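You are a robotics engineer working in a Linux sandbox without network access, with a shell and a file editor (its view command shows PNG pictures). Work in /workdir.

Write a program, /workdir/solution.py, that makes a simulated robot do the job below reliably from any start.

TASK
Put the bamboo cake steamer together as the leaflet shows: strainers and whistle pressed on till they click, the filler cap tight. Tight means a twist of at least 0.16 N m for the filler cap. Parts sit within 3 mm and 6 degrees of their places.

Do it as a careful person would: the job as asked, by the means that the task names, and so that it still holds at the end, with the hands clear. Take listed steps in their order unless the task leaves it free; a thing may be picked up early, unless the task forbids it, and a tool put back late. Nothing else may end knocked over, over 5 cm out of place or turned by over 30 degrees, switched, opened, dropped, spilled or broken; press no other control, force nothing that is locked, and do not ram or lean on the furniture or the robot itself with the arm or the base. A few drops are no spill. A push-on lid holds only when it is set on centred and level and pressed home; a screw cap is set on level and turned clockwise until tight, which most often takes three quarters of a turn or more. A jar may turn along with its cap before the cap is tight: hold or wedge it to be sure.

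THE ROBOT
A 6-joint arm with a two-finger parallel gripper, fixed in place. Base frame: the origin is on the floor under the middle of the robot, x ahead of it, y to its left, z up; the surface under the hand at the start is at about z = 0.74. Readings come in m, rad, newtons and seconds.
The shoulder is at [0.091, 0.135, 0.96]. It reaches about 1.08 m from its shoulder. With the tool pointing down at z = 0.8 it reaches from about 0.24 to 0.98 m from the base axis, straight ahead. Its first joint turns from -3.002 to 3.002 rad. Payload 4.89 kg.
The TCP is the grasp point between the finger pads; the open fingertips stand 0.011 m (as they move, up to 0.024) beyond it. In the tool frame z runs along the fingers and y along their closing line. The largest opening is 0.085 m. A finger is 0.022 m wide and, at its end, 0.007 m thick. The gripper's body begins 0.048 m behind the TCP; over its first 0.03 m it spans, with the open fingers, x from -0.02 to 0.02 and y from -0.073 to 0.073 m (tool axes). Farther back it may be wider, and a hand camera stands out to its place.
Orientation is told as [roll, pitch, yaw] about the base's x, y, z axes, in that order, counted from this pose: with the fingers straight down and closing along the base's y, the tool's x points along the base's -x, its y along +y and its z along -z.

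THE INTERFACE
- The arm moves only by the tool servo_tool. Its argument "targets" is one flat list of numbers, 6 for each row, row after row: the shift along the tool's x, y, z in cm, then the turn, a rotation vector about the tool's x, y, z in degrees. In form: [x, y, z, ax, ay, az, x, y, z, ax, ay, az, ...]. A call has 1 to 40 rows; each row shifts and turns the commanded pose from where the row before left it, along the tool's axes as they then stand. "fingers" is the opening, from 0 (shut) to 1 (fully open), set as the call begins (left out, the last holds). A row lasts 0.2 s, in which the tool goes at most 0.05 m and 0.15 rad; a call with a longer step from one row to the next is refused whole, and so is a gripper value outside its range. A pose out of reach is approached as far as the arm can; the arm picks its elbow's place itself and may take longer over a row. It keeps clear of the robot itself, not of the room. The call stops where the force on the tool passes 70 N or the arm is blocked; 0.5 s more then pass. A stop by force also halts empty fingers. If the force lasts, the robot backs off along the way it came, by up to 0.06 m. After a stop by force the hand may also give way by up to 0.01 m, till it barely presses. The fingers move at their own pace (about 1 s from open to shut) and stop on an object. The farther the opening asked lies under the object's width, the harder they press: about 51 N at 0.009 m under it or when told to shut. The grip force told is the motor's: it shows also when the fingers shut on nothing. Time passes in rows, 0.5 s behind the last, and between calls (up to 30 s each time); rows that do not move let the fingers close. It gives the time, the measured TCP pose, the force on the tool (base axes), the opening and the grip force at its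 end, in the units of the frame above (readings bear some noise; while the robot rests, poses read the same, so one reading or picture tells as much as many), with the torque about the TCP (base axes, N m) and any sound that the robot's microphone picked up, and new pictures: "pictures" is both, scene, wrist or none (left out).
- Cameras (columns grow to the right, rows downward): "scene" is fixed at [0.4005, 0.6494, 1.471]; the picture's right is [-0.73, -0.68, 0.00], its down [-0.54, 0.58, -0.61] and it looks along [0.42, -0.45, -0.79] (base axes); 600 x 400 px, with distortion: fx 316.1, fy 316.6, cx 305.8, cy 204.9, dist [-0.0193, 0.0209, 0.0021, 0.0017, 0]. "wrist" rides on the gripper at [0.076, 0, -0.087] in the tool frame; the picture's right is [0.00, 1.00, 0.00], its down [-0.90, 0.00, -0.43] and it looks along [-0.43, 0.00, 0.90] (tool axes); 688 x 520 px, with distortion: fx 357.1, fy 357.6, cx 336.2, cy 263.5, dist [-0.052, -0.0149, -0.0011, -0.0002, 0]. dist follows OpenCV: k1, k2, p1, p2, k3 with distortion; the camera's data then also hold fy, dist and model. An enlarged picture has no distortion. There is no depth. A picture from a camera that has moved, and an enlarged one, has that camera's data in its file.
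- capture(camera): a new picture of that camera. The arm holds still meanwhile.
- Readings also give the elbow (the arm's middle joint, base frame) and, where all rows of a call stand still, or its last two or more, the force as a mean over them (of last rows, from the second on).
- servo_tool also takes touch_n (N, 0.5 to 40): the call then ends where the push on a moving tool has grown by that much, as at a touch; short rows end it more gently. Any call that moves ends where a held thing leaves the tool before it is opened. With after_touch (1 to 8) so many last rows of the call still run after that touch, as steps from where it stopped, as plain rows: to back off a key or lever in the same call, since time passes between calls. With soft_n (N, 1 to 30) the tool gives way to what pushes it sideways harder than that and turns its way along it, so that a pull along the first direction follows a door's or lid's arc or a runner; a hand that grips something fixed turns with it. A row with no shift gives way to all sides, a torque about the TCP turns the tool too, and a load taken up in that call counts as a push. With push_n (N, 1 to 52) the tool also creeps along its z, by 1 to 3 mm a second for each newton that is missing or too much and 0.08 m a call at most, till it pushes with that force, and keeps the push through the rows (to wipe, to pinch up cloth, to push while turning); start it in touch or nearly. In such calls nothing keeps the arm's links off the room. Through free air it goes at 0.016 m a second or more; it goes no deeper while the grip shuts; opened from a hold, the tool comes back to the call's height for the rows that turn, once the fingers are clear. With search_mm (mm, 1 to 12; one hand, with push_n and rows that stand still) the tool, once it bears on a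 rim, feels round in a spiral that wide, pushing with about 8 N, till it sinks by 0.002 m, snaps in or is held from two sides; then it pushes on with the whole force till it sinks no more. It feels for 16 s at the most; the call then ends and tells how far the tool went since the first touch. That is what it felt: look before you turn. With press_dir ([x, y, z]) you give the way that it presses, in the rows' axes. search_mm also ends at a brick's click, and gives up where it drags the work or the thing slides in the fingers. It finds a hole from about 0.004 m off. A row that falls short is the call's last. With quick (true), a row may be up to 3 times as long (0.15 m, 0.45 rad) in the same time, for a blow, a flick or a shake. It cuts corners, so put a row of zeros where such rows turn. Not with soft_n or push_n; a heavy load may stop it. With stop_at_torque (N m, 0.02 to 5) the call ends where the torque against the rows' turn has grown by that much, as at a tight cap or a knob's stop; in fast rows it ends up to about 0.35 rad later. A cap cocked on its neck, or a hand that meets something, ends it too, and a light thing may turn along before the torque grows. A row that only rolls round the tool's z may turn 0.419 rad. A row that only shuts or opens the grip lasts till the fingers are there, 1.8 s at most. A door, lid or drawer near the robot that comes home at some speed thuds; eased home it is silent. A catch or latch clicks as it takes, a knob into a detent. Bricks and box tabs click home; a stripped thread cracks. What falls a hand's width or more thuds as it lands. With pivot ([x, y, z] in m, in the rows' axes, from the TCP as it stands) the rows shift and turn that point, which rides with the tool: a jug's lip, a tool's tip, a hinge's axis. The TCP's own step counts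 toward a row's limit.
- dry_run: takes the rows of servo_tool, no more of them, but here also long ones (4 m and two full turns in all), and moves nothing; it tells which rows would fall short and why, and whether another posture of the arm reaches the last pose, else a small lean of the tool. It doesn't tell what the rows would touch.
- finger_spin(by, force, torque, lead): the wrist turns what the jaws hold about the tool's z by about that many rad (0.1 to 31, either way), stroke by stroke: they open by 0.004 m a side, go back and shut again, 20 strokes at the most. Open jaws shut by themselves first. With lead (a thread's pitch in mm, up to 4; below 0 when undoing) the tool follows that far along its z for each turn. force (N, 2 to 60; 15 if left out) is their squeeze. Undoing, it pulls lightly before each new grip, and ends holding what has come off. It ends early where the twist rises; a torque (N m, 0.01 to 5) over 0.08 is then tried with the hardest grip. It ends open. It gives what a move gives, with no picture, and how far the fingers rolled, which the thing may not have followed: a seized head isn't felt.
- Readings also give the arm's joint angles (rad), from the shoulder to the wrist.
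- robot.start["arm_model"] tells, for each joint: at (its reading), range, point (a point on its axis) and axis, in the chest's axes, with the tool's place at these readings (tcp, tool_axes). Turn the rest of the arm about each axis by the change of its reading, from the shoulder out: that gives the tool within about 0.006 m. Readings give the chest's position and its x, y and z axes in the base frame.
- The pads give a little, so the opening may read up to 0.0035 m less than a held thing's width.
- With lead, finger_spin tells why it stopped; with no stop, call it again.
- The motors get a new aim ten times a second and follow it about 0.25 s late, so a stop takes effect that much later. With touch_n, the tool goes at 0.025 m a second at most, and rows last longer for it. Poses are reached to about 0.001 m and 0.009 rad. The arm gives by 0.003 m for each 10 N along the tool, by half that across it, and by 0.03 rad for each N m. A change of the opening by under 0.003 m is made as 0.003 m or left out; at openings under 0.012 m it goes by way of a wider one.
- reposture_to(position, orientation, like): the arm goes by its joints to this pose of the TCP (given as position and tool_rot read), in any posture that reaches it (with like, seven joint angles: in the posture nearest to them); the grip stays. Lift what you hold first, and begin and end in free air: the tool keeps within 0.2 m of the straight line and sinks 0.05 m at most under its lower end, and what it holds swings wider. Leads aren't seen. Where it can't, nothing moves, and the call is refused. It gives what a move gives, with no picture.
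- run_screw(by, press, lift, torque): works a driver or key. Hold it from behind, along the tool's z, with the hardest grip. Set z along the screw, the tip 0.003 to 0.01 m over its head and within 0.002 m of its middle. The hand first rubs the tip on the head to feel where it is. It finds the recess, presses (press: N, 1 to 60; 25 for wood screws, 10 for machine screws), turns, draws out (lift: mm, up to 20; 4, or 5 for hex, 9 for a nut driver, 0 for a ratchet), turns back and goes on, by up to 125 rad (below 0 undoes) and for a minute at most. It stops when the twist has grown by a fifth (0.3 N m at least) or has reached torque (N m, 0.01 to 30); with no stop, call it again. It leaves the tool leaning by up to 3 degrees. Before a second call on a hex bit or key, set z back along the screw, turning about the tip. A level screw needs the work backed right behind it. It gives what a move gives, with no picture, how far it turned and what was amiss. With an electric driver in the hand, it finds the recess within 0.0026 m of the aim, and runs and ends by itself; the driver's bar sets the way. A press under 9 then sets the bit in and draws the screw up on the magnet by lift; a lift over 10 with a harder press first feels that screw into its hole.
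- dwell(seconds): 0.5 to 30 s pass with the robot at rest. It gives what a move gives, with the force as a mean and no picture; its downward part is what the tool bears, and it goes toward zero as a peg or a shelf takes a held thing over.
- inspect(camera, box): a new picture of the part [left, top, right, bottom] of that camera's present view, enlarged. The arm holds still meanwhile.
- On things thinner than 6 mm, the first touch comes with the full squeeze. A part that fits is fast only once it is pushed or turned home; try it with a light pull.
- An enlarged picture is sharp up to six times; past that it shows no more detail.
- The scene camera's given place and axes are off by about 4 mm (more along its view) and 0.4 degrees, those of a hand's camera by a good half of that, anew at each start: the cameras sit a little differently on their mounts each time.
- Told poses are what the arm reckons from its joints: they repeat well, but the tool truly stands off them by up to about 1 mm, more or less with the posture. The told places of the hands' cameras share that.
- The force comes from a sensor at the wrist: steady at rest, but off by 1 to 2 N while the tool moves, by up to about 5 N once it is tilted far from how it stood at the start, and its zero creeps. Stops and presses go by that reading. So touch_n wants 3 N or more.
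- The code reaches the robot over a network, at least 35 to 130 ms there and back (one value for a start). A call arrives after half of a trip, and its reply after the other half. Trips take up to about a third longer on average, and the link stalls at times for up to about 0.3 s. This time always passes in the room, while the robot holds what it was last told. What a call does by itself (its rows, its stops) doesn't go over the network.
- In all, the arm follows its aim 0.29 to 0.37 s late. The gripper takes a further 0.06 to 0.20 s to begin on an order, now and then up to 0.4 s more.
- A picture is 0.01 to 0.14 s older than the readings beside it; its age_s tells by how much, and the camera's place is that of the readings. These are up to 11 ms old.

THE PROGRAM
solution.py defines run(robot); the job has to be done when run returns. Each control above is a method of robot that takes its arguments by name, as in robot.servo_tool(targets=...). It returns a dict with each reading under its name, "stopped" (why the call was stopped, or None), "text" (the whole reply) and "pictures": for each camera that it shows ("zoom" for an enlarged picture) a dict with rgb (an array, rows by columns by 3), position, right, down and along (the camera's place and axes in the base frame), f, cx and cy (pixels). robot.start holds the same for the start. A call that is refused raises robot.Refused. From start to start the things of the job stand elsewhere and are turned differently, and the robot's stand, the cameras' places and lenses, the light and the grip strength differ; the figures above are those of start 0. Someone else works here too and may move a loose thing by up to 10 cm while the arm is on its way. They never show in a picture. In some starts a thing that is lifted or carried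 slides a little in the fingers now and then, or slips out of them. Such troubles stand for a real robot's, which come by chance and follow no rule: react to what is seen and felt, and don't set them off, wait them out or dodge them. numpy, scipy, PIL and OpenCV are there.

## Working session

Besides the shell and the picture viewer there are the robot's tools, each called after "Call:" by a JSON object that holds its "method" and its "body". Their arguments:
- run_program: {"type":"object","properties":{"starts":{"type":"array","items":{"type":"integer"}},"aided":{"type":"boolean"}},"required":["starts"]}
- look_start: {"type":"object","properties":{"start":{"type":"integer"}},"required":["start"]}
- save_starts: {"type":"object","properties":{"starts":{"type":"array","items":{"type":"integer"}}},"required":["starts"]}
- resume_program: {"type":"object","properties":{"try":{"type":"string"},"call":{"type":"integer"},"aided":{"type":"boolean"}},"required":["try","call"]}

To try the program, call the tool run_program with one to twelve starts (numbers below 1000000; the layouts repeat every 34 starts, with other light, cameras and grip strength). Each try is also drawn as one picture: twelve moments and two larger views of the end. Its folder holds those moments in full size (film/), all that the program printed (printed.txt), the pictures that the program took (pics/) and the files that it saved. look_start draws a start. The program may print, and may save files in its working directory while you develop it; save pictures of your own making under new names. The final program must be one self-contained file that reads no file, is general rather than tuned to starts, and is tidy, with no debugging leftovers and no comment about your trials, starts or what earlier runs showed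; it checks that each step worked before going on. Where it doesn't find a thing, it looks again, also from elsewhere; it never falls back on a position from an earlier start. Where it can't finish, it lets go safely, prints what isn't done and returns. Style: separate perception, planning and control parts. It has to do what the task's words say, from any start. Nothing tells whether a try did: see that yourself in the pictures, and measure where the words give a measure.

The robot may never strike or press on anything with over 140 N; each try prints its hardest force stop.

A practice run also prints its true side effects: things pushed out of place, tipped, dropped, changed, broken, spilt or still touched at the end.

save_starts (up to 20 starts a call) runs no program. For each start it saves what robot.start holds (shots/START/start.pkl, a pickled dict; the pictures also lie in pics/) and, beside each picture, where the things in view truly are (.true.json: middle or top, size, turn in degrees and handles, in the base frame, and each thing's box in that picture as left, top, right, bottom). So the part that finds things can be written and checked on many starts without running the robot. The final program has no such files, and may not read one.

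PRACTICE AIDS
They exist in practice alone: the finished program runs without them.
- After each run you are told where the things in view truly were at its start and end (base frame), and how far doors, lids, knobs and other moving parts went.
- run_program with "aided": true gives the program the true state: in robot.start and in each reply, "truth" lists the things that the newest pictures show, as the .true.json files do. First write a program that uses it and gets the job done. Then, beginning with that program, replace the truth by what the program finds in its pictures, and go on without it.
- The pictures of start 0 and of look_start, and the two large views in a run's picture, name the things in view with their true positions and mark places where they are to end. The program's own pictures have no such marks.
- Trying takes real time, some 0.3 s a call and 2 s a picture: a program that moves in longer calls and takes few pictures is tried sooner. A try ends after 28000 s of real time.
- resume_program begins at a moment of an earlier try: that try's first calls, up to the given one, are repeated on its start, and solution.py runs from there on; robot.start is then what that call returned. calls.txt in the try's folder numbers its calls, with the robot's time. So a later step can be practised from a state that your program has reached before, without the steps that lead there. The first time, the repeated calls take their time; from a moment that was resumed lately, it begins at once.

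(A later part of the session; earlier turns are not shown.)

```bash
cd /workdir; sed -n 1,340p src/b_perception.py
```

```text
# ======================================================================================
# Perception
# ======================================================================================


def sample(image, pixels, smooth=True):
    """The image's values at the pixels, an array (rows, columns, 2); zero outside the image."""
    return cv2.remap(image, pixels.astype(np.float32), None, cv2.INTER_LINEAR if smooth else cv2.INTER_NEAREST)


def fill_hull(canvas, pixels, value):
    hull = cv2.convexHull(np.rint(np.reshape(pixels, (-1, 2)) * 16).astype(np.int32))
    cv2.fillConvexPoly(canvas, hull, value, cv2.LINE_8, 4)


def disc(radius):
    return cv2.getStructuringElement(cv2.MORPH_ELLIPSE, (2 * radius + 1, 2 * radius + 1))


# The middle and the spread of each material's tint: log(red / green) and log(blue / green).
TINTS = {"steel": ((0.05, -0.08), (0.10, 0.11)), "wood": ((0.20, -0.17), (0.19, 0.13)),
         "bamboo": ((0.08, -0.41), (0.17, 0.17)), "hollow": ((0.24, -0.52), (0.20, 0.22)),
         "green": ((-0.66, -0.53), (0.27, 0.18)), "brass": ((0.02, -0.60), (0.30, 0.27)),
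         "copper": ((0.40, -0.45), (0.26, 0.18)), "red": ((0.82, -0.20), (0.36, 0.18))}


def likeness(tints, material):
    middle, spread = np.float32(TINTS[material])
    return np.exp(-0.5 * (((tints - middle) / spread) ** 2).sum(axis=-1))


def crop(image, corner, size):
    """A box of the image; zero where it lies outside."""
    return cv2.warpAffine(image, np.float32([[1, 0, -corner[0]], [0, 1, -corner[1]]]), tuple(map(int, size)),
                          flags=cv2.INTER_NEAREST)


class View:
    """A picture of the hand's camera, with where the camera, the fingers and their load were."""

    def __init__(self, picture, tool, gap, mount_error, load=None):
        self.rgb = cv2.GaussianBlur(picture["rgb"].astype(np.float32), (0, 0), 0.8)
        logs = np.log(self.rgb + 10)
        self.tints = logs[..., ::2] - logs[..., 1:2]
        red, blue = self.tints[..., 0], self.tints[..., 1]
        self.table = (red < -0.1) & (blue > -0.3) & (blue < 0.04) & (blue > red) & (self.rgb[..., 1] > 35)
        self.size = np.array(self.rgb.shape[1::-1])
        self.tool, self.gap = tool, gap
        self.held = [] if load is None else [Part(load.shape, tool @ load.pose)]
        self.told = shift(*picture["position"])
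        axes = np.column_stack([picture["right"], picture["down"], picture["along"]])
        self.told[:3, :3] = Rotation.from_matrix(axes).as_matrix()
        self.pose = self.told @ mount_error
        self.focal = np.array([picture["f"], picture.get("fy", picture["f"])])
        self.centre = np.array([picture["cx"], picture["cy"]])
        self.lens = np.array(picture.get("dist", np.zeros(5)))
        self.clear = self._clear_of_hand()

    @property
    def eye(self):
        return self.pose[:3, 3]

    def project(self, points, pose=None):
        pose = self.pose if pose is None else pose
        local = (points - pose[:3, 3]) @ pose[:3, :3]
        plane = np.clip(local[..., :2] / np.maximum(local[..., 2:], MM), -3, 3)
        x, y, (k1, k2, p1, p2) = plane[..., 0], plane[..., 1], self.lens[:4]
        r2 = np.minimum(x * x + y * y, 2.2)
        radial = 1 + k1 * r2 + k2 * r2 * r2
        bent = np.stack([x * radial + 2 * p1 * x * y + p2 * (r2 + 2 * x * x),
                         y * radial + 2 * p2 * x * y + p1 * (r2 + 2 * y * y)], axis=-1)
        return bent * self.focal + self.centre

    def on_level(self, pixels, z):
        """Where the rays through the pixels meet the level z."""
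        matrix = np.array([[self.focal[0], 0, self.centre[0]], [0, self.focal[1], self.centre[1]], [0, 0, 1]])
        plane = cv2.undistortPoints(np.reshape(pixels, (-1, 1, 2)).astype(float), matrix, self.lens)
        rays = np.insert(plane.reshape(np.shape(pixels)), 2, 1.0, axis=-1) @ self.pose[:3, :3].T
        return self.eye + rays * (z - self.eye[2]) / np.minimum(rays[..., 2:], -0.05)

    def steepness(self, points):
        """The cosine of the angle between the plumb line and the line of sight to the points."""
        sight = self.eye - points
        return sight[..., 2] / np.linalg.norm(sight, axis=-1)

    def scale(self, point):
        """Pixels for each metre at this point."""
        return self.focal[0] / max(dot(point - self.eye, self.pose[:3, 2]), 0.05)

    def shows(self, points):
        return sample(self.clear, self.project(points).reshape(1, -1, 2), smooth=False)[0] > 0

    def _clear_of_hand(self):
        half, tip = self.gap / 2 / MM, fingertip(self.gap) / MM
        pad = [(11.5, half - 0.5, tip + 0.5), (11.5, half + 8, tip + 0.5), (11.5, half - 0.5, tip - 38),
               (11.5, half + 8, tip - 38)]
        finger = [(11.5, half + 5, tip - 3), (11.5, half + 15, tip - 5), (11.5, half + 18, tip - 38),
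                  (11.5, half + 5, tip - 38)]
        knuckle = [(15, half + 5, tip - 34), (15, half + 35, tip - 38), (15, half + 35, tip - 52), (20, 78, -70),
                   (20, 78, -95), (20, 5, -95), (20, 5, -62)]
        palm = [(22, 0, -46), (22, 40, -46), (38, 0, -100), (38, 40, -100)]
        clear = np.full(self.size[::-1], 1, np.uint8)
        for block in (pad, finger, knuckle, palm):
            for side in (-1, 1):
                corners = np.array([(front * x, side * y, z) for x, y, z in block for front in (-1, 1)]) * MM
                fill_hull(clear, self.project(transform(self.tool, corners)), 0)
        return cv2.erode(clear, disc(2), borderValue=0)

    def paint(self, canvas, part, values, corner=(0, 0), scale=1):
        """Draws the part, each stretch of its outline in its own value, far ones first."""
        shape = part.shape
        rings = (self.project(transform(part.pose, shape.rings(32))) - corner + 0.5) * scale - 0.5
        level = dot(self.eye - part.pose[:3, 3], part.pose[:3, 2])
        low, high = shape.heights[:-1], shape.heights[1:]
        order = np.lexsort((shape.radii[:-1] + shape.radii[1:], abs(low + high - 2 * level),
                            abs(np.clip(level, low, high) - level)))
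        for i in order[::-1]:
            fill_hull(canvas, rings[i:i + 2], int(values[i]))

    def mask(self, parts, boiler=None, grow=0):
        """Where the picture shows these parts, and the boiler if its pose is given."""
        canvas = np.zeros_like(self.clear)
        for part in parts:
            self.paint(canvas, part, np.ones(len(part.shape.materials)))
        if boiler is not None:
            body = np.vstack([deck_rim(0.0), deck_rim(0.0) + (TABLE_Z - DECK_Z) * UP])
            fill_hull(canvas, self.project(transform(boiler, body)), 1)
        return (cv2.dilate(canvas, disc(grow)) if grow else canvas) > 0

    def off_table(self, floor_plan):
        """Where the picture looks at the furniture or past the table's edge."""
        columns, rows = (np.arange(1, length, 3) for length in self.size)
        places = self.on_level(np.stack(np.meshgrid(columns, rows), axis=-1), TABLE_Z)
        return cv2.resize(np.uint8(floor_plan.to_edge(places) < 5 * MM), tuple(self.size)) > 0

    def box(self, part, margin):
        """The corner and the size of a box of pixels round the part."""
        pixels = self.project(transform(part.pose, part.shape.rings(12))).reshape(-1, 2)
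        corner = np.floor(pixels.min(axis=0)).astype(int) - margin
        return corner, np.ceil(pixels.max(axis=0)).astype(int) + margin + 1 - corner


def deck_rim(inset, count=12):
    """Points all round the edge of the boiler's deck, in the boiler's frame."""
    corners = np.array([(1, 1, 0), (-1, 1, 0), (-1, -1, 0), (1, -1, 0), (1, 1, 0)]) * np.append(DECK_HALF - inset, 0)
    return np.vstack([np.linspace(a, b, count, endpoint=False) for a, b in zip(corners, corners[1:])])


# ---- fitting models to edges ------------------------------------------------------------


@dataclass
class Edges:
    """Points of a model at which the picture should show an edge, and the edge's normal there."""
    points: np.ndarray
    normals: np.ndarray
    weights: np.ndarray
    hollow: np.ndarray   # +1 or -1 where a dark hollow lies on that side along the normal, else 0

    @classmethod
    def join(cls, several):
        return cls(*(np.concatenate(arrays) for arrays in
                     zip(*((e.points, e.normals, e.weights, e.hollow) for e in several))))

    def where(self, keep):
        return Edges(self.points[keep], self.normals[keep], self.weights[keep], self.hollow[keep])


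def normals_of(view, points, tangents):
    steps = view.project(points + 0.1 * MM * tangents) - view.project(points)
    return steps[:, ::-1] * (1, -1) / np.maximum(np.linalg.norm(steps, axis=1, keepdims=True), 1e-9)


def edges_of(view, part, hidden=None):
    """The outline, the creases and the changes of material that the view shows of the part."""
    shape = part.shape
    rings = shape.rings(48)[shape.radii > 0].reshape(-1, 3)
    points, tangents = [rings], [np.cross(UP, rings) / np.hypot(rings[:, :1], rings[:, 1:2])]
    eye = (view.eye - part.pose[:3, 3]) @ part.pose[:3, :3]
    for r0, r1, h0, h1 in zip(shape.radii, shape.radii[1:], shape.heights, shape.heights[1:]):
        if h1 - h0 < 3 * MM:
            continue
        grazing = (r0 + (r1 - r0) / (h1 - h0) * (eye[2] - h0)) / max(np.hypot(*eye[:2]), 1e-6)
        shares = np.linspace(0.1, 0.9, int((h1 - h0) / (1.5 * MM)))[:, None]
        for side in (-1, 1) if abs(grazing) < 1 else ():
            angle = np.arctan2(eye[1], eye[0]) + side * np.arccos(grazing)
            a, b = (np.array([r * np.cos(angle), r * np.sin(angle), h]) for r, h in ((r0, h0), (r1, h1)))
            points.append(a + shares * (b - a))
            tangents.append(np.tile((b - a) / np.linalg.norm(b - a), (len(shares), 1)))
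    points = transform(part.pose, np.vstack(points))
    normals = normals_of(view, points, np.vstack(tangents) @ part.pose[:3, :3].T)
    pixels, scale = view.project(points), 4
    corner, size = view.box(part, 3)
    canvas = np.zeros(np.minimum(size[::-1], 400) * scale, np.uint8)
    view.paint(canvas, part, 1 + np.arange(len(shape.materials)), corner, scale)
    sides = (pixels + np.array([-0.45, 0.45])[:, None, None] * normals - corner + 0.5) * scale - 0.5
    behind, ahead = sample(canvas, sides, smooth=False)
    materials = np.array(["ground"] + shape.materials)
    weights = np.where(materials[behind] == materials[ahead], 0.4, 1.0)
    hollow = (materials[ahead] == "hollow").astype(int) - (materials[behind] == "hollow")
    keep = (behind != ahead) & view.shows(points)
    if hidden is not None:
        keep &= sample(hidden.astype(np.uint8), pixels[None], smooth=False)[0] == 0
    return Edges(points, normals, weights, hollow).where(keep)


def edge_profiles(view, edges, reach):
    """How much the picture looks like an edge along each normal, in half pixels up to `reach`."""
    offsets = np.arange(-2 * reach - 2, 2 * reach + 3) / 2
    lines = view.project(edges.points)[:, None] + offsets[:, None] * edges.normals[:, None]
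    colours = sample(view.rgb, np.clip(lines, 0, view.size - 1))
    change = (colours[:, 4:] - colours[:, :-4]) / (colours[:, 2:-2].mean(axis=-1, keepdims=True) + 60)
    strength = np.sqrt((change ** 2).mean(axis=-1) + 3 * change.var(axis=-1))
    darkening = np.maximum(-edges.hollow[:, None] * change.mean(axis=-1), 0)
    strength = np.where(edges.hollow[:, None] != 0, darkening, strength)
    return strength / (strength + 0.15) * sample(view.clear, lines[:, 2:-2], smooth=False)


def best_motion(view, edges, motion, spans, oddness=None, count=11):
    """Searches a grid of small motions for the one that lays the edges best on the picture's.

    `motion` turns a vector of parameters into a 4 x 4 displacement; each parameter is tried
    within its span. `oddness` tells by how many standard deviations parameters are unlikely.
    Returns the parameters and how well the edges then match, from 0 to 1.
    """
    spans = np.asarray(spans, float)
    if len(edges.points) < 12:
        return np.zeros(len(spans)), 0.0
    pixels = view.project(edges.points)
    slopes = np.array([dot(view.project(transform(motion(step), edges.points)) - pixels, edges.normals) * 10
                       for step in np.diag(spans / 10)])
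    reach = int(min(np.ceil(abs(slopes).sum(axis=0).max()), 120)) + 1
    profiles = edge_profiles(view, edges, reach).astype(np.float32)
    cell = abs(slopes).max(axis=0).mean() * 2 / (count - 1)
    if cell > 1:
        profiles = cv2.dilate(profiles, np.ones((1, 2 * int(cell) + 1)))
    axes = [np.linspace(-1, 1, count)] * len(spans)
    grid = np.stack(np.meshgrid(*axes, indexing="ij"), axis=-1).reshape(-1, len(spans))
    places = np.stack([2 * (grid @ slopes + reach), np.tile(np.arange(len(pixels)), (len(grid), 1))], axis=-1)
    matches = sample(profiles, places) @ edges.weights / edges.weights.sum()
    prior = 0.0 if oddness is None else 0.008 * (oddness(grid * spans) ** 2).sum(axis=1)
    best = np.argmax(matches - prior)
    return grid[best] * spans, matches[best]


def level_motion(centre):
    """Motions over a level support: along x and y, and a turn about the centre."""
    def motion(values):
        yaw = values[2] if len(values) > 2 else 0.0
        return shift(centre[0] + values[0], centre[1] + values[1]) @ turn("z", yaw) @ shift(-centre[0], -centre[1])
    return motion


def fit_resting(view, part, span, hidden=None):
    """The part moved over its support to where the picture shows it, and the match there."""
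    while True:
        motion = level_motion(part.middle)
        spans = [span, span, 2 * span / part.shape.height][:3 if part.lying else 2]
        values, match = best_motion(view, edges_of(view, part, hidden), motion, spans)
        part = Part(part.shape, motion(values) @ part.pose)
        span /= 3
        if span < 0.4 * MM:
            return part, match


def boiler_edges(view, scene, with_rim):
    others = scene.loose + view.held
    cover = view.mask([part for part in others if part.middle[2] + part.shape.height / 2 > DECK_Z], grow=4)
    edges = []
    for part in sorted(scene.fixtures(), key=lambda part: np.linalg.norm(part.middle - view.eye)):
        edges.append(edges_of(view, part, cover))
        cover |= view.mask([part], grow=2)
    if with_rim:
        rim = deck_rim(2.5 * MM, 40)
        tangents = np.roll(rim, -1, axis=0) - rim
        tangents = tangents / np.linalg.norm(tangents, axis=1, keepdims=True) @ scene.boiler[:3, :3].T
        points = transform(scene.boiler, rim)
        free = view.shows(points) & (sample(cover.astype(np.uint8), view.project(points)[None], smooth=False)[0] == 0)
        edges.append(Edges(points, normals_of(view, points, tangents), np.full(len(rim), 2.0),
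                           np.zeros(len(rim), int)).where(free))
    return Edges.join(edges)


def fit_boiler(view, scene, span):
    """The boiler's pose as the picture shows it, within `span` of the known one, and the match."""
    trial = Scene(scene.boiler, None, scene.loose, scene.mounted)
    while True:
        motion = level_motion(trial.boiler[:3, 3])
        edges = boiler_edges(view, trial, span > 2 * MM)
        values, match = best_motion(view, edges, motion, [span, span, span / 0.12])
        trial.boiler = motion(values) @ trial.boiler
        span /= 3
        if span < 0.4 * MM:
            return trial.boiler, match


def small_pose(values):
    pose = shift(*values[:3])
    pose[:3, :3] = Rotation.from_rotvec(values[3:]).as_matrix()
    return pose


def calibrate(views, scene):
    """How the camera sits off its told place, from how the views show the boiler's nozzles."""
    sightings = []
    for view in views:
        seen = Scene(fit_boiler(view, scene, 12 * MM)[0], None, scene.loose, scene.mounted)
        for model, part in zip(scene.fixtures(), seen.fixtures()):
            if view.shows(transform(part.pose, part.shape.rings(8)).reshape(-1, 3)).all():
                part, match = fit_resting(view, part, 1.5 * MM)
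                top = part.shape.height * UP
                if match > 0.2:
                    sightings.append((view, model.pose[:3, 3] + top, view.project(part.pose[:3, 3] + top)))
    if len(sightings) < 12:
        raise Setback("too few of the boiler's nozzles were made out")
    motion = level_motion(scene.boiler[:3, 3])
    spreads = np.array([2.5 * MM, 2.5 * MM, 4 * MM, 0.3 * DEG, 0.3 * DEG, 0.3 * DEG])

    def misses(values):
        mount_error, moved = small_pose(values[:6]), motion(values[6:])
        pixels = [view.project(transform(moved, point[None])[0], view.told @ mount_error) - pixel
                  for view, point, pixel in sightings]
        return np.concatenate([np.ravel(pixels), values[:6] / spreads])

    fit = least_squares(misses, np.zeros(9), loss="soft_l1", x_scale=MM)
    if np.median(abs(fit.fun[:-6])) > 1.5:
        raise Setback("the pictures of the boiler do not agree")
    return small_pose(fit.x[:6])


def fit_held(view, load):
    """The held part with its pose in the tool frame, and the match; it may have sagged or swung."""
    down = (-UP @ view.tool[:3, :3]) * (1, 0, 1)
    down /= np.linalg.norm(down)
    pad = shift(z=fingertip(view.gap) - 8 * MM)
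    spreads = np.array([5 * MM, 1 * MM, 4 * DEG])

    def slid(slide):
        moved = shift(*(slide[0] * down + slide[1] * np.cross((0, 1, 0), down)))
```

```bash
cd /workdir; sed -n 340,670p src/b_perception.py
```

```text
        moved = shift(*(slide[0] * down + slide[1] * np.cross((0, 1, 0), down)))
        return pad @ turn("y", slide[2]) @ np.linalg.inv(pad) @ moved

    def search(sag, spans_in_turn):
        guess = slide = np.array([sag, 0.0, 0.0])
        for spans in spans_in_turn:
            undo = np.linalg.inv(view.tool @ slid(slide))
            edges = edges_of(view, Part(load.shape, view.tool @ slid(slide) @ load.pose))
            values, match = best_motion(view, edges, lambda values: view.tool @ slid(slide + values) @ undo,
                                        spans, lambda grid: (slide + grid - guess) / spreads)
            slide = slide + values
        return Part(load.shape, slid(slide) @ load.pose), match

    _, unmoved = search(0.0, [(1.2 * MM, 0.6 * MM, 1 * DEG)])
    low, high, _ = load.shape.holds[0]
    best, bar = (load, unmoved), unmoved + 0.08
    for sag in np.arange(0, high - low - 7 * MM, 12 * MM):
        part, match = search(sag, np.outer([1, 0.35, 0.12], [12 * MM, 5 * MM, 15 * DEG]))
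        if match > bar:
            best, bar = (part, match), match + 0.02
    return best


def in_place(view, scene, step):
    """Whether the view shows the step's part within 3 mm of its place; None if that is out of sight."""
    part = Part(step.shape, scene.place(step.spot, step.home))
    others = [other for other in scene.fixtures() + scene.loose + view.held
              if np.linalg.norm(other.pose[:2, 3] - part.pose[:2, 3]) > 0.01]
    hidden, outline = view.mask(others, grow=2) | (view.clear == 0), view.mask([part])
    if not view.shows(part.middle)[0] or hidden[outline].mean() > 0.4:
        return None
    seen, match = fit_resting(view, part, 3 * MM, hidden)
    drawn = np.zeros_like(view.clear)
    view.paint(drawn, seen, 1 + np.arange(len(part.shape.materials)))
    colours = np.concatenate([likeness(view.tints[(drawn == 1 + index) & ~hidden], material)
                              for index, material in enumerate(part.shape.materials)])
    return match + colours.mean() > 0.85 and distance(seen.pose, part.pose) < 3 * MM


# ---- telling things by their colours ----------------------------------------------------


class Witness:
    """What one view says for and against a part that rests on the table or on the deck."""

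    def __init__(self, view, scene, support):
        self.view, self.support = view, support
        deck = np.zeros_like(view.clear)
        if support == DECK_Z:
            fill_hull(deck, view.project(transform(scene.boiler, deck_rim(7 * MM))), 1)
        hidden = view.mask(scene.fixtures() + scene.loose + view.held, grow=3)
        hidden |= view.mask([], scene.boiler, grow=3) & (deck == 0)
        if support == TABLE_Z and scene.floor_plan is not None and scene.floor_plan.sure:
            hidden |= view.off_table(scene.floor_plan)
        self.open = view.clear * ~hidden
        bare = view.table
        if (deck * self.open).any():
            bright = view.rgb[..., 1] > 0.35 * np.median(view.rgb[deck * self.open > 0, 1])
            bare = np.where(deck, bright & (likeness(view.tints, "steel") > 0.2), bare)
        self.filled = np.uint8(~bare)
        self.within = deck if support == DECK_Z else self.open

    def learn_of(self, part):
        self.open = self.open * ~self.view.mask([part], grow=3)

    def patches(self):
        """The middle of each patch that could be a part not known yet, and how much it is cut off."""
        unknown = cv2.morphologyEx(self.filled * self.open * self.within, cv2.MORPH_OPEN, disc(2))
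        count, labels, stats, middles = cv2.connectedComponentsWithStats(unknown)
        areas = stats[:, cv2.CC_STAT_AREA]
        cuts = np.bincount(labels[cv2.erode(self.open, disc(2)) == 0], minlength=count) / areas
        for label in range(1, count):
            place = self.view.on_level(middles[label], self.support)
            size = np.sqrt(areas[label]) / self.view.scale(place)
            if 14 * MM < size < 110 * MM and self.view.steepness(place) > 0.6:
                yield middles[label], cuts[label]
                if size > 50 * MM:
                    pixels = np.float32(np.argwhere(labels == label)[:, ::-1])
                    mean, axes = cv2.PCACompute(pixels, None)
                    along = (pixels - mean) @ axes[0]
                    yield from ((pixels[half].mean(axis=0), 1.0) for half in (along < 0, along >= 0))

    def weigh(self, part, offsets):
        """The evidence for the part, moved by each offset, and the most that there could be.

        Both are areas. Pixels of the right colour count for it; bare ground within its outline
        and anything else just outside of it count against it. Also gives the share that is in sight.
        """
        view, materials = self.view, sorted(set(part.shape.materials))
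        scale = view.scale(part.middle)
        corner, size = view.box(part, int(6 * MM * scale) + 2)
        if (corner > view.size).any() or (corner + size < 0).any() or size.max() > 500 or view.steepness(part.middle) < 0.55:
            return np.zeros((3, len(offsets)))
        shifts = view.project(part.middle + offsets) - view.project(part.middle)
        reach = int(abs(shifts).max()) + 2
        drawn = np.zeros(3 * size[::-1], np.uint8)
        view.paint(drawn, part, [1 + materials.index(material) for material in part.shape.materials], corner, 3)
        drawn = drawn[1::3, 1::3]
        away = cv2.distanceTransform(np.uint8(drawn == 0), cv2.DIST_L2, 3)
        tints, filled, seen = (np.float32(crop(image, corner - reach, size + 2 * reach))
                               for image in (view.tints, self.filled, self.open))

        def total(gains, where):
            sums = cv2.matchTemplate(np.float32(gains * seen), np.float32(where), cv2.TM_CCORR)
            return sample(sums, (shifts + reach)[None])[0] / scale ** 2

        evidence = -1.3 * total(filled, (away > 1.5) & (away < 1.5 + 5 * MM * scale))
        for index, material in enumerate(materials):
            bare = 0.3 if material == "hollow" else -1.0
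            evidence += total(np.where(filled, 0.45 + 0.55 * likeness(tints, material), bare), drawn == 1 + index)
        in_sight = total(1.0, drawn > 0)
        return np.stack([evidence, in_sight, in_sight * scale ** 2 / max(np.count_nonzero(drawn), 1)])


@dataclass
class Verdict:
    part: Part
    evidence: float
    quality: float       # the evidence as a share of the most that there could be
    sightings: float     # in how many views the part is in sight


def weigh_up(witnesses, part, reach):
    """The verdict on the part at the best place within reach; each of several views may be a little off."""
    steps = np.arange(-reach, reach + MM, 2 * MM)
    offsets = np.stack(np.meshgrid(steps, steps, [0.0]), axis=-1).reshape(-1, 3)
    exact, in_sight, shares = np.stack([witness.weigh(part, offsets) for witness in witnesses], axis=1)
    slack = disc(2 if len(witnesses) > 1 else 0)
    evidence = sum(cv2.dilate(scores.reshape(len(steps), -1), slack).ravel() for scores in exact)
    best = np.argmax(evidence + exact.sum(axis=0))
    return Verdict(Part(part.shape, shift(*offsets[best]) @ part.pose), evidence[best],
                   evidence[best] / max(in_sight[:, best].sum(), 1e-9), shares[:, best].sum())


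def upside_down(view, part):
    """Whether a standing cap or strainer shows its dark bore where its top should be."""
    if part.lying or np.pi not in part.shape.rests:
        return False
    bore, angles = part.shape.radii[1], np.arange(0, 360, 15) * DEG
    circle = np.column_stack([np.cos(angles), np.sin(angles), np.zeros(len(angles))])
    rings = part.pose[:3, 3] + part.shape.height * UP + np.multiply.outer(
        [0.3 * bore, 0.6 * bore, 0.85 * bore, bore + 2 * MM], circle)
    brightness = np.median(sample(view.rgb, view.project(rings)).sum(axis=-1), axis=1)
    return brightness[:-1].min() < 0.76 * brightness[-1]


def identify(witnesses, first, pixel, missing):
    """The part that explains the patch at this pixel of the first witness's view, or None."""
    def plausibility(part):
        usual = abs(tilt_of(part.pose) - (part.shape.rests[1] if part.shape is WHISTLE else 0.0)) < 0.1
        return (1.0 if usual else 0.95) * (1.0 if part.shape in missing else 0.85)

    guesses = []
    for shape in KIT:
        for tilt in shape.rests[:2]:
            x, y, _ = first.view.on_level(pixel, Part(shape, shape.resting(0, 0, first.support, tilt)).middle[2])
            yaws = np.arange(0, 360 if tilt else 1, 20) * DEG
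            turned = [Part(shape, shape.resting(x, y, first.support, tilt, yaw)) for yaw in yaws]
            guesses.append(max((weigh_up([first], part, 10 * MM) for part in turned), key=lambda v: v.evidence))
    verdicts = []
    for guess in sorted(guesses, key=lambda v: -v.evidence * plausibility(v.part))[:6]:
        if guess.quality > 0.15:
            part, match = fit_resting(first.view, guess.part, 5 * MM, first.open == 0)
            verdict = weigh_up(witnesses, part, 10 * MM if len(witnesses) > 1 else 0.0)
            verdicts.append((verdict.evidence * plausibility(part) * (0.3 + match), part, match, verdict))
    if verdicts:
        _, fitted, match, best = max(verdicts, key=lambda entry: entry[0])
        if best.quality * plausibility(best.part) > 0.5 and best.sightings > 0.5 and match > 0.3:
            return Part(fitted.shape, best.part.reversed_pose) if upside_down(first.view, fitted) else best.part
    return None


def discover(views, scene, allowed):
    """Adds the parts that the views show at allowed places and that are not known yet."""
    found = []
    for support in (TABLE_Z, DECK_Z):
        witnesses = [Witness(view, scene, support) for view in views]
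        patches = [(witness, pixel, cut) for witness in witnesses for pixel, cut in witness.patches()]
        for witness, pixel, _ in sorted(patches, key=lambda patch: patch[2]):
            if allowed(witness.view.on_level(pixel, support + 0.015)) and witness.open[int(pixel[1]), int(pixel[0])]:
                part = identify(witnesses, witness, pixel, scene.missing())
                if part is not None and scene.support_under(part.middle) == support:
                    found.append(part)
                    scene.loose.append(part)
                    for other in witnesses:
                        other.learn_of(part)
    return found


def refresh(view, scene, centre, radius):
    """Brings the loose parts round the centre up to date. Returns those that the view shows."""
    def near(place):
        return np.linalg.norm(place[:2] - centre[:2]) < radius

    seen = []
    for old in sorted(scene.loose, key=lambda part: np.linalg.norm(part.middle - view.eye)):
        if near(old.middle):
            scene.loose.remove(old)
            witness = Witness(view, scene, scene.support_under(old.middle))
            if witness.weigh(old, np.zeros((1, 3)))[2, 0] < 0.6:
                scene.loose.append(old)
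            elif part := identify([witness], witness, view.project(old.middle), scene.missing()):
                scene.loose.append(part)
                seen.append(part)
    seen += discover([view], scene, lambda place: near(place) and scene.floor_plan.to_edge(place) > 0)
    for part in seen:
        unseen = [other for other in scene.loose if other.shape is part.shape and other not in seen]
        if scene.spare(part.shape) > 0 and unseen:
            scene.loose.remove(min(unseen, key=lambda other: distance(other.pose, part.pose)))
    return seen


def find_strays(views, scene):
    """Stand-ins for what several views show on the table or the deck and no known part explains."""
    strays = []
    for support in (TABLE_Z, DECK_Z):
        places = [witness.view.on_level(pixel, support + STRAY.height / 2)
                  for witness in (Witness(view, scene, support) for view in views) for pixel, _ in witness.patches()]
        places = np.reshape([place for place in places if scene.floor_plan.to_edge(place) > 0
                             and scene.support_under(place) == support], (-1, 3))
        while len(places):
            near = max(np.linalg.norm(places - places[:, None], axis=-1) < 0.012, key=np.count_nonzero)
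            middle = places[near].mean(axis=0)
            if np.count_nonzero(near) < 3:
                break
            strays.append((np.count_nonzero(near), Part(STRAY, STRAY.resting(*middle[:2], support))))
            places = places[np.linalg.norm(places - middle, axis=-1) > 0.04]
    return [stray for _, stray in sorted(strays, key=lambda entry: -entry[0])]


def vote(views, z, pictures, usable):
    """A map of the level z from what each view says, the steepest counting most; NaN where none does."""
    cells = FloorPlan.cells(z)
    sums = np.zeros((2,) + cells.shape[:2])
    for view, picture, mask in zip(views, pictures, usable):
        pixels, steepness = view.project(cells), view.steepness(cells)
        weights = sample(np.uint8(mask), pixels, smooth=False) * (steepness > 0.5) * steepness ** 8
        sums += weights * sample(np.uint8(picture), pixels, smooth=False), weights
    return np.divide(*sums, out=np.full(cells.shape[:2], np.nan), where=sums[1] > 0)


def table_outline(views):
    """A convex outline, in the base frame, of as much of the table as the views show."""
    table = vote(views, TABLE_Z, [view.table for view in views], [view.clear for view in views]) > 0.5
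    _, labels, stats, _ = cv2.connectedComponentsWithStats(cv2.morphologyEx(np.uint8(table), cv2.MORPH_OPEN, disc(3)))
    if len(stats) < 2:
        raise Setback("the table is not in sight")
    largest = labels == 1 + np.argmax(stats[1:, cv2.CC_STAT_AREA])
    return cv2.convexHull(np.float32(FloorPlan.cells(TABLE_Z)[largest][:, :2]))


def cells_within(outline):
    inside = np.zeros((len(FloorPlan.XS), len(FloorPlan.YS)), np.uint8)
    fill_hull(inside, (outline[..., ::-1] - (FloorPlan.YS[0], FloorPlan.XS[0])) / FloorPlan.CELL, 1)
    return inside > 0


def find_boiler(views, outline, mounted):
    """The boiler's pose: a steel rectangle at the height of the deck, with the nozzles in place."""
    steel = vote(views, DECK_Z, [likeness(view.tints, "steel") > 0.3 for view in views], [view.clear for view in views])
    steel = np.float32(np.nan_to_num(steel, nan=0.5))
    grid = np.stack(np.meshgrid(*[np.arange(-50, 51) * FloorPlan.CELL] * 2, indexing="ij"), axis=-1)
    inside, best = cells_within(outline), (-np.inf, None)
    for yaw in np.arange(0, 180, 3) * DEG:
        beyond = (abs(grid @ turn("z", yaw)[:2, :2]) - DECK_HALF).max(axis=-1)
        deck, around = beyond < 0, (beyond > 0) & (beyond < 0.02)
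        scores = cv2.filter2D(steel, -1, deck / deck.sum() - around / around.sum()) * inside
        row, column = np.unravel_index(np.argmax(scores), scores.shape)
        if scores[row, column] > best[0]:
            best = scores[row, column], shift(FloorPlan.XS[row], FloorPlan.YS[column], DECK_Z) @ turn("z", yaw)
    rim = transform(best[1], deck_rim(0.0))
    views = sorted(views, key=lambda view: -view.shows(rim).mean() * view.steepness(best[1][:3, 3]))[:3]
    fits = [[fit_boiler(view, Scene(best[1] @ turn("z", flip), mounted=mounted), 15 * MM) for view in views]
            for flip in (0.0, np.pi)]
    fits.sort(key=lambda several: -sum(match for _, match in several))
    boiler, match = max(fits[0], key=lambda fit: fit[1])
    if match < 0.3:
        raise Setback("the boiler is not in sight")
    return boiler


def find_leaflet(furniture, inner):
    """The ends of the leaflet's foot, the one long straight side of the furniture within the table."""
    cells, sides = FloorPlan.cells(TABLE_Z), []
    for contour in cv2.findContours(np.uint8(furniture), cv2.RETR_LIST, cv2.CHAIN_APPROX_NONE)[0]:
        corners = cv2.approxPolyDP(contour, 2.5, True)[:, 0, ::-1]
        sides += [(cells[tuple(a)], cells[tuple(b)]) for a, b in zip(corners, np.roll(corners, -1, axis=0))
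                  if inner[tuple((a + b) // 2)] and np.linalg.norm(b - a) * FloorPlan.CELL > 0.34]
    if not sides:
        return None
    start, end = min(sides, key=lambda side: np.linalg.norm(side[0] + side[1]))
    return np.array([start, end] if np.cross(start, end)[2] < 0 else [end, start])


def map_floor(views, scene, outline):
    """The table, and as furniture all else that stands on it or far out beyond it."""
    known = scene.fixtures() + scene.loose
    usable = [view.clear * ~view.mask(known + view.held, scene.boiler, grow=4) for view in views]
    bare = vote(views, TABLE_Z, [view.table for view in views], usable)
    cells, inside = FloorPlan.cells(TABLE_Z), cells_within(outline)
    covered = scene.support_under(cells, 0.03) == DECK_Z
    for part in scene.loose:
        covered |= np.linalg.norm(cells[..., :2] - part.middle[:2], axis=-1) < 0.05
    table = inside & np.where(np.isnan(bare), covered, bare > 0.5)
    far = np.linalg.norm(cells[..., :2], axis=-1) > 0.8
    inner = cv2.erode(np.uint8(inside), disc(8)) > 0
    furniture = cv2.morphologyEx(np.uint8(~table & (inner | far)), cv2.MORPH_OPEN, disc(4)) > 0
    return FloorPlan(inside & ~furniture, furniture, find_leaflet(furniture, inner), sure=not scene.missing())


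def credit(views, scene, part):
    """How well the views bear out a loose part, with all the others known."""
    rest = scene.without(part)
    verdict = weigh_up([Witness(view, rest, scene.support_under(part.middle)) for view in views], part, 4 * MM)
    return verdict.quality * verdict.sightings / (verdict.sightings + 0.3)


def read_scene(views, scene):
    """Finds the boiler, the loose parts and the furniture anew."""
    outline = table_outline(views)
    scene.boiler = find_boiler(views, outline, scene.mounted)
    scene.loose = []
    discover(views, scene, lambda place: cv2.pointPolygonTest(outline, place[:2], False) > 0)
    for shape in KIT:
        while scene.spare(shape) > 0 and (rivals := [part for part in scene.loose if part.shape is shape]):
            scene.loose.remove(min(rivals, key=lambda part: credit(views, scene, part)))
    if scene.floor_plan is None or not scene.floor_plan.sure or not scene.missing():
        scene.floor_plan = map_floor(views, scene, outline)
    scene.strays = find_strays(views, scene)[:len(scene.missing())] if scene.missing() else []
```

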